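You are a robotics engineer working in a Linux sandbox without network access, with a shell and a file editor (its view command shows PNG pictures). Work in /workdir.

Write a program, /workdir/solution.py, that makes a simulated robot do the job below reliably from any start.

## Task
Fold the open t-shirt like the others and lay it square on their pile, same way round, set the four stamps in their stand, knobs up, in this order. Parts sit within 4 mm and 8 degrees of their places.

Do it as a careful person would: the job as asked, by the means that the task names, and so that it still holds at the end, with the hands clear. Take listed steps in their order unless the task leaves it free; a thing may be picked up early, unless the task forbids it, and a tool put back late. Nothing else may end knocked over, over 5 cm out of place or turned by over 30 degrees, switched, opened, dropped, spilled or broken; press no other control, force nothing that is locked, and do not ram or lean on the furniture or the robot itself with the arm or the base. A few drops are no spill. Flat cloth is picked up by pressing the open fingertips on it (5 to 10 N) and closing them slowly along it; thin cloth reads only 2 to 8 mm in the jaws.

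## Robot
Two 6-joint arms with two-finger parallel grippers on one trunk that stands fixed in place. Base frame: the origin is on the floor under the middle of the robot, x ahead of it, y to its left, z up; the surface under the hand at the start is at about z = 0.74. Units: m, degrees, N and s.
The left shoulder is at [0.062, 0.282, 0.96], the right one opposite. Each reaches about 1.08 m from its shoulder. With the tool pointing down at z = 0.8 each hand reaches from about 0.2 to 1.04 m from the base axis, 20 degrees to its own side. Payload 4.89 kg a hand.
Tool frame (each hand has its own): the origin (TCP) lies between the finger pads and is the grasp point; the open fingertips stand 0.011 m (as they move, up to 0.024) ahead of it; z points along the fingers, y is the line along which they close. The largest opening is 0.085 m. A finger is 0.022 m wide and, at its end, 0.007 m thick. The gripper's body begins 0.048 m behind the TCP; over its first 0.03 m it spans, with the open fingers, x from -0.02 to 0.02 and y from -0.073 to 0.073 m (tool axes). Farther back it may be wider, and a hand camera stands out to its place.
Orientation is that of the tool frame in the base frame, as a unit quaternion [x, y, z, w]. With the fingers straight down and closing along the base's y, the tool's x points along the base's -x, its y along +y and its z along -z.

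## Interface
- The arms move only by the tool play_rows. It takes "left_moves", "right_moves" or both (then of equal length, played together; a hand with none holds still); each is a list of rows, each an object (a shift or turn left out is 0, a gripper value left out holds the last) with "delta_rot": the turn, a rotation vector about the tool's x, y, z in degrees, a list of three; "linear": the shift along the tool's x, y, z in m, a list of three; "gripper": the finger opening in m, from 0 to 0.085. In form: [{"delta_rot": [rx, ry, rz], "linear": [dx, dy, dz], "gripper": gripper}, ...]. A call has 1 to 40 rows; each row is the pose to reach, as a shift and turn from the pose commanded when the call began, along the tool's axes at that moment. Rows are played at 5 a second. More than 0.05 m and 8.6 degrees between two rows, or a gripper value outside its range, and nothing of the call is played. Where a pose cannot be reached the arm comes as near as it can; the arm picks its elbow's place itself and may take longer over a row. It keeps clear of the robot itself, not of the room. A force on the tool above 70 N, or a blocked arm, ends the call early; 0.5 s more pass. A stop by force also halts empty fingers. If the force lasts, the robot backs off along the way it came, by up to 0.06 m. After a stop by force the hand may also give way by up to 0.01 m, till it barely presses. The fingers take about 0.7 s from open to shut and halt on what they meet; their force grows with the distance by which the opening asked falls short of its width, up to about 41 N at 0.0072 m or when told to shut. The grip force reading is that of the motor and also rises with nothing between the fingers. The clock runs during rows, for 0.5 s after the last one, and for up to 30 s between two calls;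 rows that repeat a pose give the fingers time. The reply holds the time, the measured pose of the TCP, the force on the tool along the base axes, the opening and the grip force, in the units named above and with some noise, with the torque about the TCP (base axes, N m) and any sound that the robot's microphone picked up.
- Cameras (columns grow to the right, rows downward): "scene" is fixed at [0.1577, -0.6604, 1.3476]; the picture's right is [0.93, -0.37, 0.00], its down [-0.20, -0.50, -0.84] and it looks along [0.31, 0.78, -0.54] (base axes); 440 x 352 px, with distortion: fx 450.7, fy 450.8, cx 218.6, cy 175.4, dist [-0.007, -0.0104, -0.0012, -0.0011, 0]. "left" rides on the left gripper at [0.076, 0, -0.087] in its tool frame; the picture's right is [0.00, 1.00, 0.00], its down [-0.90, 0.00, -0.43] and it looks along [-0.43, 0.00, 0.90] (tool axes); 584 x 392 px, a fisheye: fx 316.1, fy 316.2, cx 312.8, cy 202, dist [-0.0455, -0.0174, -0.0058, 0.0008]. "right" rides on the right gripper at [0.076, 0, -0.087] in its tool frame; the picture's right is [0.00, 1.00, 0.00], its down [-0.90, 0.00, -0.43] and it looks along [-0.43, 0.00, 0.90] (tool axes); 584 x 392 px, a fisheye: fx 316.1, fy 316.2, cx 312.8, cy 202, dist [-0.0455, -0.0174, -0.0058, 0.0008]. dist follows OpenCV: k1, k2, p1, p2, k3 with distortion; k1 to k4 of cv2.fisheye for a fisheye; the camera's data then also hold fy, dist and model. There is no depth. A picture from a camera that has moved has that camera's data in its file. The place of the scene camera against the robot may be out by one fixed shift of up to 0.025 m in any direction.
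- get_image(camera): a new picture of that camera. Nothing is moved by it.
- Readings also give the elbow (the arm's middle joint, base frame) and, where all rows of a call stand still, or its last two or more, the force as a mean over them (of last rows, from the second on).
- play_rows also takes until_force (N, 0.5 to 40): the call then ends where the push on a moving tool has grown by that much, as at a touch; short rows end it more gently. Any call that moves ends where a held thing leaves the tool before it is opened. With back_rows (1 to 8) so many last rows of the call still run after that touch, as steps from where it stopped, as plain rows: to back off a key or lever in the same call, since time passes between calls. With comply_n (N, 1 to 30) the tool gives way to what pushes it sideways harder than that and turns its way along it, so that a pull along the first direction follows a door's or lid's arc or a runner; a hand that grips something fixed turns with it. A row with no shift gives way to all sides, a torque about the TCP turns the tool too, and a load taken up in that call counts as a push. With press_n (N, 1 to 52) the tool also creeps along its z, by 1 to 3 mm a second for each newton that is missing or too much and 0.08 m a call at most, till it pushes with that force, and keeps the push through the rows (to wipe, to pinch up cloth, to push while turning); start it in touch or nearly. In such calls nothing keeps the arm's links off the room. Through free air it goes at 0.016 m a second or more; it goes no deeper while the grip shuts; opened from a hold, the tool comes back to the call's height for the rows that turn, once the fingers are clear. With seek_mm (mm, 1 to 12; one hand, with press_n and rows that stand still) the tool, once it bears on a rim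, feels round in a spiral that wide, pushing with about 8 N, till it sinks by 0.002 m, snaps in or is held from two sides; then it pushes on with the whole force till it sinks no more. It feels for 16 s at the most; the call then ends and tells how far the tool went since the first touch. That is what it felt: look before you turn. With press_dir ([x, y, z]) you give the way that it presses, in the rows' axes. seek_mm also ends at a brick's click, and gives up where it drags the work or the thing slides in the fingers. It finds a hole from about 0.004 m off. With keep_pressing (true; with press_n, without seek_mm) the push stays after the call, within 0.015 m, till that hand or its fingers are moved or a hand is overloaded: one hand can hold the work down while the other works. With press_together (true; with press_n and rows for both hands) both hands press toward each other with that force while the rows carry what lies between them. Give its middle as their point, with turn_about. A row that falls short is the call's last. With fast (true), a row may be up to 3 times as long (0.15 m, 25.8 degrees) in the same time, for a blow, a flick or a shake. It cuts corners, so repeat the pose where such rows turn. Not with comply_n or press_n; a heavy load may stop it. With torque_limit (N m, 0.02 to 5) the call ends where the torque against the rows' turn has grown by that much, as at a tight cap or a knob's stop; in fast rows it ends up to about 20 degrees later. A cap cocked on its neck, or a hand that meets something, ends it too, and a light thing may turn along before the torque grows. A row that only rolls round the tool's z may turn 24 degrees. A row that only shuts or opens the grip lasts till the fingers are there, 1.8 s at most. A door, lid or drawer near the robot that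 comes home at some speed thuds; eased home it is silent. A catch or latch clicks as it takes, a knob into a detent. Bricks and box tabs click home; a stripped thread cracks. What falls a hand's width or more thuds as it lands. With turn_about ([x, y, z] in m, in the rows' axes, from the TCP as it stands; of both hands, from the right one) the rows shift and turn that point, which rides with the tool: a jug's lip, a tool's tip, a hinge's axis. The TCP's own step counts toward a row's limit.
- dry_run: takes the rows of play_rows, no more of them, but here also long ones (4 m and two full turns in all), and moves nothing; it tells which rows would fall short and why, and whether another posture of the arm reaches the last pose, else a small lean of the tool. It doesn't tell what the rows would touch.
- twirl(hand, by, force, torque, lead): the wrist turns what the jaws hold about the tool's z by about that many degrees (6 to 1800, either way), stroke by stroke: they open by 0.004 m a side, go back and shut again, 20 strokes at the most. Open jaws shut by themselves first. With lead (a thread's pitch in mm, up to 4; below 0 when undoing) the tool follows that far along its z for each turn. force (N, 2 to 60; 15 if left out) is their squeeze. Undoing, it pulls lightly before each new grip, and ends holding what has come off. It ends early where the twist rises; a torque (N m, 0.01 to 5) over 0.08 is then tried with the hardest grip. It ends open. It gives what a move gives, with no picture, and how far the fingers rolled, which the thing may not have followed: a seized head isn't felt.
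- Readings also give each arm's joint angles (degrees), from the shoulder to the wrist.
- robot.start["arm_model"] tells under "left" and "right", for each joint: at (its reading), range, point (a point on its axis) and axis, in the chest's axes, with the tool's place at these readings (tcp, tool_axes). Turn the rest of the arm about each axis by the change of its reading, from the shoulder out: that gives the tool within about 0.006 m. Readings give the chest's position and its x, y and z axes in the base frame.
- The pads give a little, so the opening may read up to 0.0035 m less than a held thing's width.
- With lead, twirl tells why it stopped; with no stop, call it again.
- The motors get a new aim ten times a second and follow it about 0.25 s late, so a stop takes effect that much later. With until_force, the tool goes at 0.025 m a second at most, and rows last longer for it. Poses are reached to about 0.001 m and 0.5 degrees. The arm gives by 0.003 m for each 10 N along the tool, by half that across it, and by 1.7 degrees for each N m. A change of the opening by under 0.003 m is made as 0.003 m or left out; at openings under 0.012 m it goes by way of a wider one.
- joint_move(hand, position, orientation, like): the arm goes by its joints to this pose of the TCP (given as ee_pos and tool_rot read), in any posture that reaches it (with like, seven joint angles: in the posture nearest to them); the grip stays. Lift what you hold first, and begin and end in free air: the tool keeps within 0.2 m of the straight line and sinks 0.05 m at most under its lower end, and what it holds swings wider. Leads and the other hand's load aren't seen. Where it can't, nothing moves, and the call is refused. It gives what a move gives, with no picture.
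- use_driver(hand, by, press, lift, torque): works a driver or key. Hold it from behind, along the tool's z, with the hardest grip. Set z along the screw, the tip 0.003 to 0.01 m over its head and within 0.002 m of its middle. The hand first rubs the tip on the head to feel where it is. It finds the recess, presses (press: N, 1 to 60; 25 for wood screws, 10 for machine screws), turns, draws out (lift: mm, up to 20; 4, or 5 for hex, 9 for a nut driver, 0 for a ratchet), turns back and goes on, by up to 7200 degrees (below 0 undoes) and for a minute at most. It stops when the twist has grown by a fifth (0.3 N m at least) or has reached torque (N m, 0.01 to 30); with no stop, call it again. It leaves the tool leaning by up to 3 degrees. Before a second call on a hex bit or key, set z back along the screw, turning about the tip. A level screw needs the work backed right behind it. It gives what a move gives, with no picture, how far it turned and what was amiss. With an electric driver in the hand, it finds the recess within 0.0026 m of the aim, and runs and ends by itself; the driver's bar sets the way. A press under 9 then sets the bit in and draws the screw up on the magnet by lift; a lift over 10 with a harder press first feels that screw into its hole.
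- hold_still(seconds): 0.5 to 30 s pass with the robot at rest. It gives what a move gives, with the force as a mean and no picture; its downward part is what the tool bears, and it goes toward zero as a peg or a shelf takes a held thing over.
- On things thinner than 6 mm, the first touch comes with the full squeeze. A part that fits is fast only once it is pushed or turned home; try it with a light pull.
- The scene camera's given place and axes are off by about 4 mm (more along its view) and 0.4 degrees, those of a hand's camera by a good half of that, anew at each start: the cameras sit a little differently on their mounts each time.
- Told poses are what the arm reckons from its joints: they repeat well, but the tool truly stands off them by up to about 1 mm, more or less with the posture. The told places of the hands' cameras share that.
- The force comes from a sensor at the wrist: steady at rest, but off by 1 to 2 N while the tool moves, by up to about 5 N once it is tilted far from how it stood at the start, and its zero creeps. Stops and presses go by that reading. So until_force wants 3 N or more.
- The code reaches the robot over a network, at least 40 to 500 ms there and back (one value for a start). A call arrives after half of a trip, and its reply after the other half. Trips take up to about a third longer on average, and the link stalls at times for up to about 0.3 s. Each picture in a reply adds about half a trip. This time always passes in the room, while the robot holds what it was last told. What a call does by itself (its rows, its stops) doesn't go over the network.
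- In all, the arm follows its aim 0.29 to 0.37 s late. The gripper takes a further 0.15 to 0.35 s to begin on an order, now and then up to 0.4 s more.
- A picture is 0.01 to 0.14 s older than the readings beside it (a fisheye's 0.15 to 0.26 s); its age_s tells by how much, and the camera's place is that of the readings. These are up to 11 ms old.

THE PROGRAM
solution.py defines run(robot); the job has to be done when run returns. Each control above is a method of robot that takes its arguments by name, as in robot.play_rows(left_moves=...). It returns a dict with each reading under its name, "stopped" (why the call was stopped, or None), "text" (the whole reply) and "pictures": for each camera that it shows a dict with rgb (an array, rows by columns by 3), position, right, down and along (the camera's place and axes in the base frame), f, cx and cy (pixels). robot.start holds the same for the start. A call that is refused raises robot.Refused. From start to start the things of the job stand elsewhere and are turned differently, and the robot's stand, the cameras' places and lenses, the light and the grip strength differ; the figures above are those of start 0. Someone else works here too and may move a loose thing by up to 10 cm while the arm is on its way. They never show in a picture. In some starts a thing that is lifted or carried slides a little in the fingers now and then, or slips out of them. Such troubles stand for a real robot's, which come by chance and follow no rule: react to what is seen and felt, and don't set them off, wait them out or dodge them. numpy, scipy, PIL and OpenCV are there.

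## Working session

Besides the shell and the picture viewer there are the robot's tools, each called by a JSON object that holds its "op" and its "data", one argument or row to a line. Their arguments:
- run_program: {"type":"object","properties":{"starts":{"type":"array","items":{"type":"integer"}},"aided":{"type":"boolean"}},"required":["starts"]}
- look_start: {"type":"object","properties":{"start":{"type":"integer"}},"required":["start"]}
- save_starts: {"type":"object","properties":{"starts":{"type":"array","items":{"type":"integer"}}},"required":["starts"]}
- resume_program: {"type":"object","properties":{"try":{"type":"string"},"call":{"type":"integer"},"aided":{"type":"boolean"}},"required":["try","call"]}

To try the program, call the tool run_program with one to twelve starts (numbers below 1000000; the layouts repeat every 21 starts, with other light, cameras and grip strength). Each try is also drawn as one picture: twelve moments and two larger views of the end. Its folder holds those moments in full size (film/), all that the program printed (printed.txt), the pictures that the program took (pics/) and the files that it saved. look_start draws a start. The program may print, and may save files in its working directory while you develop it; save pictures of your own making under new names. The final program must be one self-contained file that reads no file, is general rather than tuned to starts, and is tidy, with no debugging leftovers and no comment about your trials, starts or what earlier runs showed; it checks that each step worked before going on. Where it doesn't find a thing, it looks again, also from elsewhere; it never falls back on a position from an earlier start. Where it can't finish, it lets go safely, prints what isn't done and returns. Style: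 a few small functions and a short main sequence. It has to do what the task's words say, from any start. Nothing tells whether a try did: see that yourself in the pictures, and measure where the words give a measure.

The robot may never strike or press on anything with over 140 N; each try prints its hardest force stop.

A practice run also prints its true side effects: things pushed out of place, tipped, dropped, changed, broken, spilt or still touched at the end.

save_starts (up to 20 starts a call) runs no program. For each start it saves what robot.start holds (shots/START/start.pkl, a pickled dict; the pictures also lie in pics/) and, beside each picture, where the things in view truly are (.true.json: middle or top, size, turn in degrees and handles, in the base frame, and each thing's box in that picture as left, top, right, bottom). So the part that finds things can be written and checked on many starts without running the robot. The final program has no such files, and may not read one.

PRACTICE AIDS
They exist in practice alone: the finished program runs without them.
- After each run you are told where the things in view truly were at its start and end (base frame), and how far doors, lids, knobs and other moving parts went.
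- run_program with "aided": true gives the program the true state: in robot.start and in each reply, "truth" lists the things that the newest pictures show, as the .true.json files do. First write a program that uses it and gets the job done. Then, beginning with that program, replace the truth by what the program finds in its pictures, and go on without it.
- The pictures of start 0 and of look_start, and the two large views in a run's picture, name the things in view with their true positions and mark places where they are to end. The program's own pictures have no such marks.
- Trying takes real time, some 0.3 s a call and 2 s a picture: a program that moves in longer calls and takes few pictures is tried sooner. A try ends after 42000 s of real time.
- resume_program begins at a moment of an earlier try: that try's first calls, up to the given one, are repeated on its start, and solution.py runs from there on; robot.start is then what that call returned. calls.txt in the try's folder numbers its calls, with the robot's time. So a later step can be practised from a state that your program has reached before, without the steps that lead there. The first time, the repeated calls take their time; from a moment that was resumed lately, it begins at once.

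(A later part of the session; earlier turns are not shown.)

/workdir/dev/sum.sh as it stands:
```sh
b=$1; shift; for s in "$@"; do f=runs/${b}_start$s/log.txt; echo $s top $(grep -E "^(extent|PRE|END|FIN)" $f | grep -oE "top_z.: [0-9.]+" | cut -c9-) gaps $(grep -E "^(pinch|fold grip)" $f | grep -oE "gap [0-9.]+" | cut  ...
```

{"op": "run_program", "data": {
  "starts": [126,130,129,123,134,128,127,135,137,131,132,140],
  "aided": true
}}

```text
start 126: the program ran to its end; ended at 189 s after 170 calls; force stops 0; side effects: none; picture: runs/030_start126/film.png
truly, at the start (base frame, m): blue t-shirt middle [0.506, -0.25, 0.742], its own corners (two of the hem, then the upper outer ends) [[0.283, -0.428, 0.742], [0.266, -0.096, 0.742], [0.608, 0.008, 0.743], [0.634, -0.496, 0.743]], the middle of its top edge [0.709, -0.239, 0.742], 100% lying open; round stamp middle [0.33, 0.109, 0.763], turned 72.0 degrees; round stamp middle [0.319, 0.242, 0.763], turned 2.0 degrees; round stamp middle [0.407, -0.052, 0.763], turned -17.0 degrees; round stamp middle [0.457, 0.216, 0.763], turned 17.0 degrees; stamp stand middle [0.565, 0.15, 0.749], turned -90.0 degrees; kit case middle [0.855, 0.11, 0.757], turned 90.0 degrees; napkin middle [0.88, -0.26, 0.741], its own corners [[1.044, -0.128, 0.741], [0.748, -0.097, 0.742], [0.722, -0.392, 0.741], [1.008, -0.422, 0.741]], 99% lying open
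truly, at the end (base frame, m): blue t-shirt middle [0.458, -0.586, 0.797], its own corners (two of the hem, then the upper outer ends) [[0.436, -0.535, 0.793], [0.404, -0.569, 0.799], [0.48, -0.582, 0.795], [0.481, -0.675, 0.786]], the middle of its top edge [0.577, -0.582, 0.784], 22% lying open; round stamp middle [0.33, 0.109, 0.763], turned 72.0 degrees; round stamp middle [0.319, 0.242, 0.763], turned 2.0 degrees; round stamp middle [0.407, -0.052, 0.763], turned -17.0 degrees; round stamp middle [0.457, 0.216, 0.763], turned 17.0 degrees; folded blue t-shirt middle [0.465, -0.621, 0.771], turned -98.0 degrees; folded blue t-shirt middle [0.464, -0.624, 0.75], turned -100.0 degrees; hexagonal resist block middle [0.75, -0.545, 0.758], turned 107.0 degrees

start 130: the program ran to its end; ended at 225 s after 176 calls; force stops 0; side effects: none; picture: runs/030_start130/film.png
truly, at the start (base frame, m): blue t-shirt middle [0.744, 0.1, 0.742], its own corners (two of the hem, then the upper outer ends) [[0.966, 0.278, 0.742], [0.984, -0.054, 0.742], [0.642, -0.158, 0.743], [0.616, 0.346, 0.743]], the middle of its top edge [0.541, 0.089, 0.742], 100% lying open; round stamp middle [0.825, -0.194, 0.763], turned -135.0 degrees; round stamp middle [0.903, -0.417, 0.763], turned 20.0 degrees; round stamp middle [0.921, -0.295, 0.763], turned 89.0 degrees; round stamp middle [0.758, -0.325, 0.763], turned 95.0 degrees; kit case middle [0.395, -0.26, 0.757], turned -90.0 degrees; napkin middle [0.37, 0.11, 0.741], its own corners [[0.206, -0.023, 0.741], [0.502, -0.053, 0.742], [0.528, 0.242, 0.741], [0.242, 0.272, 0.741]], 99% lying open; stamp stand middle [0.685, -0.3, 0.749], turned 90.0 degrees; hexagonal resist block middle [0.5, 0.395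, 0.758], turned -73.0 degrees; blue indigo pot middle [0.425, 0.395, 0.766], turned -90.0 degrees
truly, at the end (base frame, m): blue t-shirt middle [0.791, 0.456, 0.796], its own corners (two of the hem, then the upper outer ends) [[0.832, 0.408, 0.79], [0.832, 0.445, 0.802], [0.765, 0.423, 0.798], [0.734, 0.531, 0.794]], the middle of its top edge [0.673, 0.412, 0.783], 21% lying open; round stamp middle [0.825, -0.194, 0.763], turned -135.0 degrees; round stamp middle [0.903, -0.417, 0.763], turned 20.0 degrees; round stamp middle [0.921, -0.295, 0.763], turned 89.0 degrees; round stamp middle [0.758, -0.325, 0.763], turned 95.0 degrees; red madder pot middle [0.387, 0.475, 0.766], turned -90.0 degrees; square resist block middle [0.462, 0.475, 0.758], turned -73.0 degrees; purple logwood pot middle [0.312, 0.475, 0.766], turned -90.0 degrees; blue indigo pot middle [0.425, 0.395, 0.766], turned -90.0 degrees; hexagonal resist block middle [0.5, 0.395, 0.758], turned -73.0 degrees; triangular resist block middle [0.356, 0.397, 0.758], turned -73.0 degrees; yellow weld pot middle [0.275, 0.395, 0.766], turned -90.0 degrees; kit case middle [0.395, -0.26, 0.757], turned -90.0 degrees; folded blue t-shirt middle [0.771, 0.498, 0.771], turned 106.0 degrees; folded blue t-shirt middle [0.772, 0.49, 0.75], turned 104.0 degrees

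start 129: the program ran to its end; ended at 177 s after 166 calls; force stops 0; side effects: none; picture: runs/030_start129/film.png
truly, at the start (base frame, m): blue t-shirt middle [0.744, 0.25, 0.742], its own corners (two of the hem, then the upper outer ends) [[0.966, 0.428, 0.742], [0.984, 0.096, 0.742], [0.642, -0.008, 0.743], [0.616, 0.496, 0.743]], the middle of its top edge [0.541, 0.239, 0.742], 100% lying open; round stamp middle [0.789, 0.005, 0.763], turned -69.0 degrees; round stamp middle [0.901, -0.16, 0.763], turned -62.0 degrees; round stamp middle [0.863, 0.042, 0.763], turned -89.0 degrees; round stamp middle [0.83, -0.077, 0.763], turned 30.0 degrees; stamp stand middle [0.685, -0.15, 0.749], turned 90.0 degrees; napkin middle [0.37, 0.26, 0.741], its own corners [[0.206, 0.127, 0.741], [0.502, 0.097, 0.742], [0.528, 0.392, 0.741], [0.242, 0.422, 0.741]], 99% lying open; kit case middle [0.395, -0.11, 0.757], turned -90.0 degrees; hexagonal resist block middle [0.5, 0.545, 0.758], turned -73.0 degrees; blue indigo pot middle [0.425, 0.545, 0.766], turned -90.0 degrees; triangular resist block middle [0.356, 0.547, 0.758], turned -73.0 degrees; square resist block middle [0.462, 0.625, 0.758], turned -73.0 degrees
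truly, at the end (base frame, m): blue t-shirt middle [0.8, 0.686, 0.794], its own corners (two of the hem, then the upper outer ends) [[0.851, 0.639, 0.791], [0.854, 0.711, 0.786], [0.787, 0.649, 0.792], [0.753, 0.727, 0.783]], the middle of its top edge [0.684, 0.649, 0.783], 26% lying open; round stamp middle [0.789, 0.005, 0.763], turned -69.0 degrees; round stamp middle [0.901, -0.16, 0.763], turned -62.0 degrees; round stamp middle [0.863, 0.042, 0.763], turned -89.0 degrees; round stamp middle [0.83, -0.077, 0.763], turned 30.0 degrees; blue indigo pot middle [0.425, 0.545, 0.766], turned -90.0 degrees; hexagonal resist block middle [0.5, 0.545, 0.758], turned -73.0 degrees; red madder pot middle [0.387, 0.625, 0.766], turned -90.0 degrees; square resist block middle [0.462, 0.625, 0.758], turned -73.0 degrees; triangular resist block middle [0.356, 0.547, 0.758], turned -73.0 degrees; purple logwood pot middle [0.312, 0.625, 0.766], turned -90.0 degrees; yellow weld pot middle [0.275, 0.545, 0.766], turned -90.0 degrees; napkin middle [0.37, 0.26, 0.741], its own corners [[0.206, 0.127, 0.741], [0.502, 0.097, 0.742], [0.528, 0.392, 0.741], [0.242, 0.422, 0.741]], 99% lying open

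start 123: the program ran to its end; ended at 211 s after 232 calls; force stops 0; side effects: none; picture: runs/030_start123/film.png
truly, at the start (base frame, m): blue t-shirt middle [0.806, -0.25, 0.742], its own corners (two of the hem, then the upper outer ends) [[0.583, -0.428, 0.742], [0.566, -0.096, 0.742], [0.908, 0.008, 0.743], [0.934, -0.496, 0.743]], the middle of its top edge [1.009, -0.239, 0.742], 100% lying open; round stamp middle [0.771, 0.147, 0.763], turned -76.0 degrees; round stamp middle [0.657, 0.232, 0.763], turned -23.0 degrees; round stamp middle [0.722, 0.048, 0.763], turned -4.0 degrees; round stamp middle [0.6, 0.093, 0.763], turned -89.0 degrees; stamp stand middle [0.865, 0.15, 0.749], turned -90.0 degrees
truly, at the end (base frame, m): blue t-shirt middle [0.821, -0.643, 0.795], its own corners (two of the hem, then the upper outer ends) [[0.76, -0.629, 0.791], [0.789, -0.689, 0.789], [0.825, -0.592, 0.796], [0.877, -0.686, 0.783]], the middle of its top edge [0.917, -0.569, 0.783], 26% lying open; round stamp middle [0.771, 0.147, 0.763], turned -76.0 degrees; round stamp middle [0.657, 0.232, 0.763], turned -23.0 degrees; round stamp middle [0.722, 0.048, 0.763], turned -4.0 degrees; round stamp middle [0.6, 0.093, 0.763], turned -89.0 degrees

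start 134: the program ran to its end; ended at 194 s after 172 calls; force stops 0; side effects: none; picture: runs/030_start134/film.png
truly, at the start (base frame, m): blue t-shirt middle [0.506, -0.25, 0.742], its own corners (two of the hem, then the upper outer ends) [[0.283, -0.428, 0.742], [0.266, -0.096, 0.742], [0.608, 0.008, 0.743], [0.634, -0.496, 0.743]], the middle of its top edge [0.709, -0.239, 0.742], 100% lying open; round stamp middle [0.372, 0.023, 0.763], turned 159.0 degrees; round stamp middle [0.34, 0.112, 0.763], turned -35.0 degrees; round stamp middle [0.453, 0.128, 0.763], turned 5.0 degrees; round stamp middle [0.429, 0.231, 0.763], turned -81.0 degrees; stamp stand middle [0.565, 0.15, 0.749], turned -90.0 degrees; kit case middle [0.855, 0.11, 0.757], turned 90.0 degrees; napkin middle [0.88, -0.26, 0.741], its own corners [[1.044, -0.128, 0.741], [0.748, -0.097, 0.742], [0.722, -0.392, 0.741], [1.008, -0.422, 0.741]], 99% lying open
truly, at the end (base frame, m): blue t-shirt middle [0.422, -0.615, 0.794], its own corners (two of the hem, then the upper outer ends) [[0.375, -0.572, 0.797], [0.375, -0.645, 0.79], [0.438, -0.556, 0.788], [0.465, -0.653, 0.783]], the middle of its top edge [0.54, -0.59, 0.783], 27% lying open; round stamp middle [0.372, 0.023, 0.763], turned 159.0 degrees; round stamp middle [0.34, 0.112, 0.763], turned -35.0 degrees; round stamp middle [0.453, 0.128, 0.763], turned 5.0 degrees; round stamp middle [0.429, 0.231, 0.763], turned -81.0 degrees; folded blue t-shirt middle [0.437, -0.609, 0.771], turned -80.0 degrees; folded blue t-shirt middle [0.437, -0.6, 0.75], turned -83.0 degrees; hexagonal resist block middle [0.75, -0.545, 0.758], turned 107.0 degrees

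start 128: the program ran to its end; ended at 192 s after 177 calls; force stops 0; side effects: none; picture: runs/030_start128/film.png
truly, at the start (base frame, m): blue t-shirt middle [0.744, 0.15, 0.742], its own corners (two of the hem, then the upper outer ends) [[0.966, 0.328, 0.742], [0.984, -0.004, 0.742], [0.642, -0.108, 0.743], [0.616, 0.396, 0.743]], the middle of its top edge [0.541, 0.139, 0.742], 100% lying open; round stamp middle [0.922, -0.083, 0.763], turned -154.0 degrees; round stamp middle [0.78, -0.139, 0.763], turned 20.0 degrees; round stamp middle [0.857, -0.17, 0.763], turned -144.0 degrees; round stamp middle [0.873, -0.365, 0.763], turned 126.0 degrees; stamp stand middle [0.685, -0.25, 0.749], turned 90.0 degrees; napkin middle [0.37, 0.16, 0.741], its own corners [[0.206, 0.027, 0.741], [0.502, -0.003, 0.742], [0.528, 0.292, 0.741], [0.242, 0.322, 0.741]], 99% lying open; kit case middle [0.395, -0.21, 0.757], turned -90.0 degrees; hexagonal resist block middle [0.5, 0.445, 0.758], turned -73.0 degrees; blue indigo pot middle [0.425, 0.445, 0.766], turned -90.0 degrees
truly, at the end (base frame, m): blue t-shirt middle [0.754, 0.532, 0.794], its own corners (two of the hem, then the upper outer ends) [[0.788, 0.484, 0.791], [0.803, 0.538, 0.788], [0.717, 0.492, 0.789], [0.729, 0.578, 0.782]], the middle of its top edge [0.633, 0.542, 0.783], 27% lying open; round stamp middle [0.922, -0.083, 0.763], turned -154.0 degrees; round stamp middle [0.78, -0.139, 0.763], turned 20.0 degrees; round stamp middle [0.857, -0.17, 0.763], turned -144.0 degrees; round stamp middle [0.873, -0.365, 0.763], turned 126.0 degrees; red madder pot middle [0.387, 0.525, 0.766], turned -90.0 degrees; square resist block middle [0.462, 0.525, 0.758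], turned -73.0 degrees; blue indigo pot middle [0.425, 0.445, 0.766], turned -90.0 degrees; purple logwood pot middle [0.312, 0.525, 0.766], turned -90.0 degrees; hexagonal resist block middle [0.5, 0.445, 0.758], turned -73.0 degrees; triangular resist block middle [0.356, 0.447, 0.758], turned -73.0 degrees; yellow weld pot middle [0.275, 0.445, 0.766], turned -90.0 degrees; folded blue t-shirt middle [0.739, 0.531, 0.771], turned 77.0 degrees; folded blue t-shirt middle [0.741, 0.53, 0.75], turned 75.0 degrees; kit case middle [0.395, -0.21, 0.757], turned -90.0 degrees

start 127: the program ran to its end; ended at 216 s after 172 calls; force stops 0; side effects: none; picture: runs/030_start127/film.png
truly, at the start (base frame, m): blue t-shirt middle [0.744, 0.2, 0.742], its own corners (two of the hem, then the upper outer ends) [[0.966, 0.378, 0.742], [0.984, 0.046, 0.742], [0.642, -0.058, 0.743], [0.616, 0.446, 0.743]], the middle of its top edge [0.541, 0.189, 0.742], 100% lying open; round stamp middle [0.914, -0.312, 0.763], turned 148.0 degrees; round stamp middle [0.873, -0.218, 0.763], turned 143.0 degrees; round stamp middle [0.855, -0.135, 0.763], turned 81.0 degrees; round stamp middle [0.78, -0.216, 0.763], turned -12.0 degrees; stamp stand middle [0.685, -0.2, 0.749], turned 90.0 degrees; kit case middle [0.395, -0.16, 0.757], turned -90.0 degrees; napkin middle [0.37, 0.21, 0.741], its own corners [[0.206, 0.077, 0.741], [0.502, 0.047, 0.742], [0.528, 0.342, 0.741], [0.242, 0.372, 0.741]], 99% lying open
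truly, at the end (base frame, m): blue t-shirt middle [0.756, 0.643, 0.795], its own corners (two of the hem, then the upper outer ends) [[0.809, 0.613, 0.791], [0.798, 0.667, 0.788], [0.737, 0.582, 0.797], [0.706, 0.697, 0.783]], the middle of its top edge [0.647, 0.598, 0.783], 26% lying open; round stamp middle [0.914, -0.312, 0.763], turned 148.0 degrees; round stamp middle [0.873, -0.218, 0.763], turned 143.0 degrees; round stamp middle [0.855, -0.135, 0.763], turned 81.0 degrees; round stamp middle [0.78, -0.216, 0.763], turned -12.0 degrees; blue indigo pot middle [0.425, 0.495, 0.766], turned -90.0 degrees; red madder pot middle [0.387, 0.575, 0.766], turned -90.0 degrees; square resist block middle [0.462, 0.575, 0.758], turned -73.0 degrees; hexagonal resist block middle [0.5, 0.495, 0.758], turned -73.0 degrees; triangular resist block middle [0.356, 0.497, 0.758], turned -73.0 degrees; purple logwood pot middle [0.312, 0.575, 0.766], turned -90.0 degrees; yellow weld pot middle [0.275, 0.495, 0.766], turned -90.0 degrees; folded blue t-shirt middle [0.746, 0.638, 0.771], turned 108.0 degrees; folded blue t-shirt middle [0.748, 0.631, 0.75], turned 105.0 degrees

start 135: the program ran to its end; ended at 188 s after 177 calls; force stops 0; side effects: none; picture: runs/030_start135/film.png
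truly, at the start (base frame, m): blue t-shirt middle [0.744, 0.25, 0.742], its own corners (two of the hem, then the upper outer ends) [[0.966, 0.428, 0.742], [0.984, 0.096, 0.742], [0.642, -0.008, 0.743], [0.616, 0.496, 0.743]], the middle of its top edge [0.541, 0.239, 0.742], 100% lying open; round stamp middle [0.874, 0.031, 0.763], turned -140.0 degrees; round stamp middle [0.849, -0.147, 0.763], turned 6.0 degrees; round stamp middle [0.84, -0.058, 0.763], turned 106.0 degrees; round stamp middle [0.955, -0.162, 0.763], turned -105.0 degrees; stamp stand middle [0.685, -0.15, 0.749], turned 90.0 degrees; kit case middle [0.395, -0.11, 0.757], turned -90.0 degrees; napkin middle [0.37, 0.26, 0.741], its own corners [[0.206, 0.127, 0.741], [0.502, 0.097, 0.742], [0.528, 0.392, 0.741], [0.242, 0.422, 0.741]], 99% lying open; hexagonal resist block middle [0.5, 0.545, 0.758], turned -73.0 degrees
truly, at the end (base frame, m): blue t-shirt middle [0.788, 0.655, 0.794], its own corners (two of the hem, then the upper outer ends) [[0.841, 0.605, 0.791], [0.838, 0.666, 0.791], [0.773, 0.628, 0.789], [0.742, 0.686, 0.783]], the middle of its top edge [0.666, 0.632, 0.785], 27% lying open; round stamp middle [0.874, 0.031, 0.763], turned -140.0 degrees; round stamp middle [0.849, -0.147, 0.763], turned 6.0 degrees; round stamp middle [0.84, -0.058, 0.763], turned 106.0 degrees; round stamp middle [0.955, -0.162, 0.763], turned -105.0 degrees; blue indigo pot middle [0.425, 0.545, 0.766], turned -90.0 degrees; hexagonal resist block middle [0.5, 0.545, 0.758], turned -73.0 degrees; red madder pot middle [0.387, 0.625, 0.766], turned -90.0 degrees; square resist block middle [0.462, 0.625, 0.758], turned -73.0 degrees; triangular resist block middle [0.356, 0.547, 0.758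], turned -73.0 degrees; purple logwood pot middle [0.312, 0.625, 0.766], turned -90.0 degrees; yellow weld pot middle [0.275, 0.545, 0.766], turned -90.0 degrees; napkin middle [0.37, 0.26, 0.741], its own corners [[0.206, 0.127, 0.741], [0.502, 0.097, 0.742], [0.528, 0.392, 0.741], [0.242, 0.422, 0.741]], 99% lying open; folded blue t-shirt middle [0.776, 0.655, 0.771], turned 98.0 degrees

start 137: the program ran to its end; ended at 188 s after 168 calls; force stops 0; side effects: none; picture: runs/030_start137/film.png
truly, at the start (base frame, m): blue t-shirt middle [0.506, -0.25, 0.742], its own corners (two of the hem, then the upper outer ends) [[0.283, -0.428, 0.742], [0.266, -0.096, 0.742], [0.608, 0.008, 0.743], [0.634, -0.496, 0.743]], the middle of its top edge [0.709, -0.239, 0.742], 100% lying open; round stamp middle [0.33, 0.267, 0.763], turned 78.0 degrees; round stamp middle [0.392, 0.081, 0.763], turned 101.0 degrees; round stamp middle [0.371, 0.16, 0.763], turned -15.0 degrees; round stamp middle [0.44, 0.239, 0.763], turned -103.0 degrees; stamp stand middle [0.565, 0.15, 0.749], turned -90.0 degrees; kit case middle [0.855, 0.11, 0.757], turned 90.0 degrees; napkin middle [0.88, -0.26, 0.741], its own corners [[1.044, -0.128, 0.741], [0.748, -0.097, 0.742], [0.722, -0.392, 0.741], [1.008, -0.422, 0.741]], 99% lying open
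truly, at the end (base frame, m): blue t-shirt middle [0.515, -0.631, 0.793], its own corners (two of the hem, then the upper outer ends) [[0.484, -0.578, 0.791], [0.466, -0.627, 0.787], [0.561, -0.588, 0.798], [0.528, -0.686, 0.783]], the middle of its top edge [0.631, -0.664, 0.783], 27% lying open; round stamp middle [0.33, 0.267, 0.763], turned 78.0 degrees; round stamp middle [0.392, 0.081, 0.763], turned 101.0 degrees; round stamp middle [0.371, 0.16, 0.763], turned -15.0 degrees; round stamp middle [0.44, 0.239, 0.763], turned -103.0 degrees; folded blue t-shirt middle [0.524, -0.636, 0.771], turned -109.0 degrees; folded blue t-shirt middle [0.522, -0.631, 0.75], turned -111.0 degrees; hexagonal resist block middle [0.75, -0.545, 0.758], turned 107.0 degrees

start 131: the program ran to its end; ended at 212 s after 194 calls; force stops 0; side effects: none; picture: runs/030_start131/film.png
truly, at the start (base frame, m): blue t-shirt middle [0.744, 0.2, 0.742], its own corners (two of the hem, then the upper outer ends) [[0.966, 0.378, 0.742], [0.984, 0.046, 0.742], [0.642, -0.058, 0.743], [0.616, 0.446, 0.743]], the middle of its top edge [0.541, 0.189, 0.742], 100% lying open; round stamp middle [0.837, -0.062, 0.763], turned 48.0 degrees; round stamp middle [0.89, -0.214, 0.763], turned 178.0 degrees; round stamp middle [0.901, -0.299, 0.763], turned -14.0 degrees; round stamp middle [0.958, -0.092, 0.763], turned -167.0 degrees; stamp stand middle [0.685, -0.2, 0.749], turned 90.0 degrees; kit case middle [0.395, -0.16, 0.757], turned -90.0 degrees; hexagonal resist block middle [0.5, 0.495, 0.758], turned -73.0 degrees; blue indigo pot middle [0.425, 0.495, 0.766], turned -90.0 degrees; folded blue t-shirt middle [0.773, 0.59, 0.771], turned 75.0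 degrees; napkin middle [0.37, 0.21, 0.741], its own corners [[0.206, 0.077, 0.741], [0.502, 0.047, 0.742], [0.528, 0.342, 0.741], [0.242, 0.372, 0.741]], 99% lying open; folded blue t-shirt middle [0.775, 0.587, 0.75], turned 72.0 degrees; square resist block middle [0.462, 0.575, 0.758], turned -73.0 degrees; triangular resist block middle [0.356, 0.497, 0.758], turned -73.0 degrees
truly, at the end (base frame, m): blue t-shirt middle [0.787, 0.592, 0.794], its own corners (two of the hem, then the upper outer ends) [[0.816, 0.524, 0.793], [0.841, 0.609, 0.789], [0.766, 0.561, 0.799], [0.773, 0.661, 0.783]], the middle of its top edge [0.667, 0.604, 0.783], 27% lying open; round stamp middle [0.837, -0.062, 0.763], turned 48.0 degrees; round stamp middle [0.89, -0.214, 0.763], turned 178.0 degrees; round stamp middle [0.901, -0.299, 0.763], turned -14.0 degrees; round stamp middle [0.958, -0.092, 0.763], turned -167.0 degrees; blue indigo pot middle [0.425, 0.495, 0.766], turned -90.0 degrees; red madder pot middle [0.387, 0.575, 0.766], turned -90.0 degrees; square resist block middle [0.462, 0.575, 0.758], turned -73.0 degrees; hexagonal resist block middle [0.5, 0.495, 0.758], turned -73.0 degrees; triangular resist block middle [0.356, 0.497, 0.758], turned -73.0 degrees; purple logwood pot middle [0.312, 0.575, 0.766], turned -90.0 degrees; folded blue t-shirt middle [0.773, 0.59, 0.771], turned 75.0 degrees; folded blue t-shirt middle [0.775, 0.587, 0.75], turned 72.0 degrees

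start 132: the program ran to its end; ended at 257 s after 225 calls; force stops 0; side effects: none; picture: runs/030_start132/film.png
truly, at the start (base frame, m): blue t-shirt middle [0.744, 0.1, 0.742], its own corners (two of the hem, then the upper outer ends) [[0.966, 0.278, 0.742], [0.984, -0.054, 0.742], [0.642, -0.158, 0.743], [0.616, 0.346, 0.743]], the middle of its top edge [0.541, 0.089, 0.742], 100% lying open; round stamp middle [0.941, -0.304, 0.763], turned -176.0 degrees; round stamp middle [0.824, -0.414, 0.763], turned 106.0 degrees; round stamp middle [0.765, -0.201, 0.763], turned 160.0 degrees; round stamp middle [0.82, -0.318, 0.763], turned -175.0 degrees; stamp stand middle [0.685, -0.3, 0.749], turned 90.0 degrees; napkin middle [0.37, 0.11, 0.741], its own corners [[0.206, -0.023, 0.741], [0.502, -0.053, 0.742], [0.528, 0.242, 0.741], [0.242, 0.272, 0.741]], 99% lying open; kit case middle [0.395, -0.26, 0.757], turned -90.0 degrees
truly, at the end (base frame, m): blue t-shirt middle [0.815, 0.497, 0.792], its own corners (two of the hem, then the upper outer ends) [[0.872, 0.461, 0.792], [0.869, 0.526, 0.787], [0.822, 0.449, 0.789], [0.774, 0.526, 0.783]], the middle of its top edge [0.701, 0.444, 0.782], 29% lying open; round stamp middle [0.941, -0.304, 0.763], turned -176.0 degrees; round stamp middle [0.824, -0.414, 0.763], turned 106.0 degrees; round stamp middle [0.765, -0.201, 0.763], turned 160.0 degrees; round stamp middle [0.82, -0.318, 0.763], turned -175.0 degrees; square resist block middle [0.462, 0.475, 0.758], turned -73.0 degrees; blue indigo pot middle [0.425, 0.395, 0.766], turned -90.0 degrees; hexagonal resist block middle [0.5, 0.395, 0.758], turned -73.0 degrees; kit case middle [0.395, -0.26, 0.757], turned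 -90.0 degrees

start 140: the program ran to its end; ended at 241 s after 189 calls; force stops 0; side effects: none; picture: runs/030_start140/film.png
truly, at the start (base frame, m): blue t-shirt middle [0.744, 0.25, 0.742], its own corners (two of the hem, then the upper outer ends) [[0.966, 0.428, 0.742], [0.984, 0.096, 0.742], [0.642, -0.008, 0.743], [0.616, 0.496, 0.743]], the middle of its top edge [0.541, 0.239, 0.742], 100% lying open; round stamp middle [0.831, 0.015, 0.763], turned 92.0 degrees; round stamp middle [0.949, -0.202, 0.763], turned -81.0 degrees; round stamp middle [0.773, -0.263, 0.763], turned 153.0 degrees; round stamp middle [0.817, -0.178, 0.763], turned -119.0 degrees; stamp stand middle [0.685, -0.15, 0.749], turned 90.0 degrees; kit case middle [0.395, -0.11, 0.757], turned -90.0 degrees; napkin middle [0.37, 0.26, 0.741], its own corners [[0.206, 0.127, 0.741], [0.502, 0.097, 0.742], [0.528, 0.392, 0.741], [0.242, 0.422, 0.741]], 99% lying open
truly, at the end (base frame, m): blue t-shirt middle [0.776, 0.673, 0.793], its own corners (two of the hem, then the upper outer ends) [[0.844, 0.637, 0.791], [0.806, 0.708, 0.788], [0.779, 0.62, 0.796], [0.732, 0.685, 0.782]], the middle of its top edge [0.663, 0.623, 0.783], 28% lying open; round stamp middle [0.831, 0.015, 0.763], turned 92.0 degrees; round stamp middle [0.949, -0.202, 0.763], turned -81.0 degrees; round stamp middle [0.773, -0.263, 0.763], turned 153.0 degrees; round stamp middle [0.817, -0.178, 0.763], turned -119.0 degrees; blue indigo pot middle [0.425, 0.545, 0.766], turned -90.0 degrees; hexagonal resist block middle [0.5, 0.545, 0.758], turned -73.0 degrees; red madder pot middle [0.387, 0.625, 0.766], turned -90.0 degrees; square resist block middle [0.462,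 0.625, 0.758], turned -73.0 degrees; triangular resist block middle [0.356, 0.547, 0.758], turned -73.0 degrees; purple logwood pot middle [0.312, 0.625, 0.766], turned -90.0 degrees; yellow weld pot middle [0.275, 0.545, 0.766], turned -90.0 degrees; napkin middle [0.37, 0.26, 0.741], its own corners [[0.206, 0.127, 0.741], [0.502, 0.097, 0.742], [0.528, 0.392, 0.741], [0.242, 0.422, 0.741]], 99% lying open; folded blue t-shirt middle [0.759, 0.678, 0.771], turned 112.0 degrees
```

```bash
cd /workdir; S="126 130 129 123 134 128 127 135 137 131 132 140"; RES=.0012 TAGS=packet,pre,one,fin python3 dev/st3.py 030 $S; python3 dev/tr.py 030 $S; bash dev/sum.sh 030 $S; python3 dev/p4.py 030 $S; for s in $S; do echo $s $(grep ^edges runs/030_start$s/log.txt | awk '{printf "(%.3f %.3f %.3f) ",$2,$3,$4}'); done
```

```text
126 cuffs (99 -35 29)(117 71 34) neck (202 -1 2) box (-20 -67 16)(197 -77 11)(204 67 10)(-19 74 18) top 49
    END c (-11 33 57) neck (105 54 44) box (100 -25 49)(129 87 35)(-99 101 41)(-112 -22 51) tip (23 -51 46) top 83
130 cuffs (94 -40 31)(111 69 26) neck (201 -7 2) box (-22 -71 8)(201 -80 1)(199 71 10)(-22 81 19) top 49
    END c (-7 45 56) neck (117 55 43) box (-117 -2 46)(102 -7 65)(134 86 38)(-84 123 29) tip (26 -41 54) top 87
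129 cuffs (114 -12 30)(119 71 32) neck (200 -5 2) box (-14 -69 13)(196 -83 9)(199 76 5)(-22 75 9) top 49
    END c (-9 0 54) neck (112 2 43) box (-104 -84 45)(108 -77 52)(111 83 45)(-99 80 57) tip (23 -52 43) top 76
123 cuffs (105 -55 28)(121 33 33) neck (201 -4 2) box (-14 -85 22)(197 -85 7)(201 76 6)(-11 76 15) top 52
    END c (-14 0 55) neck (103 28 43) box (-109 -76 47)(99 -61 48)(117 82 39)(-107 78 50) tip (19 -62 43) top 75
134 cuffs (105 -53 27)(116 55 38) neck (202 -4 2) box (-20 -75 11)(197 -84 6)(202 77 4)(-18 80 20) top 43
    END c (-15 -3 54) neck (104 0 43) box (-100 -86 55)(101 -87 47)(85 97 51)(-117 72 59) tip (19 -48 43) top 74
128 cuffs (100 -53 34)(116 52 40) neck (203 -10 2) box (-20 -80 17)(203 -81 4)(197 78 10)(-20 82 14) top 50
    END c (-14 -4 54) neck (105 13 43) box (95 -84 49)(118 67 43)(-111 76 55)(-105 -91 61) tip (20 -43 42) top 75
127 cuffs (112 -47 34)(116 70 33) neck (199 -3 2) box (-20 -64 10)(195 -82 8)(199 78 3)(-21 75 12) top 46
    END c (-11 -1 55) neck (106 7 43) box (-108 -81 55)(92 -90 52)(102 88 49)(-105 70 61) tip (19 -68 43) top 77
135 cuffs (96 -51 30)(107 58 35) neck (200 -2 2) box (-24 -77 9)(196 -81 8)(199 78 5)(-22 85 17) top 44
    END c (-11 1 54) neck (112 7 45) box (-106 -83 60)(94 -88 49)(109 84 55)(-106 92 55) tip (29 -35 43) top 74
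137 cuffs (98 -43 40)(112 64 36) neck (201 -2 2) box (-20 -73 12)(197 -78 11)(200 79 3)(-20 70 25) top 46
    END c (-10 1 53) neck (110 8 43) box (110 -81 48)(98 97 51)(-108 79 53)(-98 -92 49) tip (20 -45 43) top 75
131 cuffs (95 -46 25)(117 75 35) neck (199 -5 2) box (-21 -66 13)(200 -78 1)(194 80 11)(-22 76 20) top 46
    END c (-13 -5 54) neck (106 13 43) box (94 -84 52)(103 92 48)(-106 76 56)(-104 -95 64) tip (18 -68 43) top 76
132 cuffs (99 -57 27)(106 53 40) neck (202 -5 2) box (-22 -79 9)(197 -87 2)(200 76 5)(-20 78 20) top 41
    END c (-11 8 52) neck (114 3 42) box (-100 -93 51)(102 -85 48)(108 92 52)(-102 104 53) tip (11 -36 43) top 71
140 cuffs (104 -59 32)(118 35 37) neck (200 -5 2) box (-20 -81 11)(197 -84 8)(198 75 7)(-13 73 13) top 52
    END c (-13 11 53) neck (109 15 43) box (-101 -90 51)(102 -74 50)(96 104 42)(-108 98 49) tip (22 -16 42) top 73
126 top 0.823 gaps 004 0035 0032 0085 0 0 0 bad 0
130 top 0.827 gaps 006 004 0036 0084 0 0 0 bad 0
129 top 0.816 gaps 0041 0036 0036 0079 0084 bad 0
123 top 0.815 gaps 0031 0037 0037 0096 0077 bad 0
134 top 0.814 gaps 0037 0037 0037 0085 0037 0089 bad 0
128 top 0.815 gaps 0033 0033 0036 0081 0036 0084 bad 0
127 top 0.817 gaps 0035 0035 0041 0084 0035 0076 bad 0
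135 top 0.814 gaps 0036 0036 0041 008 0028 0071 bad 0
137 top 0.815 gaps 0039 0039 0035 0086 007 0035 bad 0
131 top 0.816 gaps 0037 0037 0031 0085 0088 0031 bad 0
132 top 0.811 gaps 0025 0035 0045 004 0085 0073 004 0 008 bad 0
140 top 0.813 gaps 0036 004 0032 0091 004 0025 004 bad 0
126 est [3. 2.] 0.0 h 0.0419 | pre N 66 tip [ 23. -34.] sil -82 106 pr [-33.  39.] | fin N 57 tip [ 26. -49.] sil -82 100 pr [-34.  35.]
130 est [-0. -2.] -1.0 h 0.0431 | pre N 49 tip [ 25. -42.] sil -80 114 pr [-29.  29.] | fin N 52 tip [ 25. -44.] sil -80 110 pr [-28.  36.]
129 est [ 3. -1.] 0.0 h 0.0418 | pre N 57 tip [ 28. -36.] sil -82 114 pr [-34.  42.] | fin N 1 tip [ 27. -54.] sil -86 82 pr [-28.   5.]
123 est [ 4. -1.] -0.5 h 0.0414 | pre N 65 tip [ 19. -27.] sil -80 110 pr [-29.  33.] | fin N 26 tip [ 23. -64.] sil -84 88 pr [-35.  18.]
134 est [ 7. -0.] -0.5 h 0.0426 | pre N 82 tip [32. -8.] sil -82 118 pr [-36.  40.] | fin N -0 tip [ 27. -49.] sil -94 88 pr [-36. -10.]
128 est [ 1. -1.] -1.5 h 0.0423 | pre N 83 tip [ 30. -17.] sil -80 110 pr [-36.  46.] | fin N 9 tip [ 21. -45.] sil -90 80 pr [-34.   5.]
127 est [-1.  0.] 0.5 h 0.0429 | pre N 85 tip [ 12. -50.] sil -80 112 pr [-35.  45.] | fin N 9 tip [ 20. -68.] sil -86 80 pr [-34.   4.]
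135 est [-1.  0.] -0.5 h 0.0415 | pre N 83 tip [ 30. -23.] sil -82 112 pr [-34.  35.] | fin N 7 tip [ 28. -35.] sil -86 86 pr [-28.   5.]
137 est [2. 1.] -0.5 h 0.0424 | pre N 73 tip [ 23. -20.] sil -82 114 pr [-34.  48.] | fin N 9 tip [ 21. -45.] sil -88 90 pr [-29.  -1.]
131 est [6. 0.] -0.5 h 0.0416 | pre N 85 tip [  7. -54.] sil -82 114 pr [-36.  51.] | fin N 13 tip [ 23. -68.] sil -98 82 pr [-30.  12.]
132 est [ 7. -0.] 0.5 h 0.0416 | pre N 62 tip [ 24. -21.] sil -84 120 pr [-31.  35.] | fin N 4 tip [ 19. -36.] sil -92 104 pr [-25.   6.]
140 est [ 1. -3.] -0.5 h 0.0424 | pre N 69 tip [24. -3.] sil -82 118 pr [-37.  36.] | fin N 11 tip [ 24. -20.] sil -86 98 pr [-29.  10.]
126 (-0.106 0.041 0.043) (-0.100 0.082 0.012) (-0.100 0.082 0.012)
130 (-0.114 0.033 0.054) (-0.108 0.080 0.019) (-0.108 0.080 0.019)
129 (-0.114 0.033 0.054) (-0.080 0.084 -0.003)
123 (-0.110 0.037 0.049) (-0.088 0.082 0.004)
134 (-0.118 0.029 0.059) (-0.084 0.092 -0.005)
128 (-0.110 0.037 0.049) (-0.080 0.088 -0.005)
127 (-0.112 0.035 0.051) (-0.080 0.086 -0.004)
135 (-0.112 0.035 0.051) (-0.086 0.084 0.001)
137 (-0.114 0.033 0.054) (-0.084 0.088 -0.003)
131 (-0.114 0.033 0.054) (-0.080 0.098 -0.012)
132 (-0.120 0.027 0.062) (-0.106 0.086 0.013) (-0.106 0.084 0.015)
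140 (-0.118 0.029 0.059) (-0.104 0.082 0.015) (-0.096 0.086 0.007)
```

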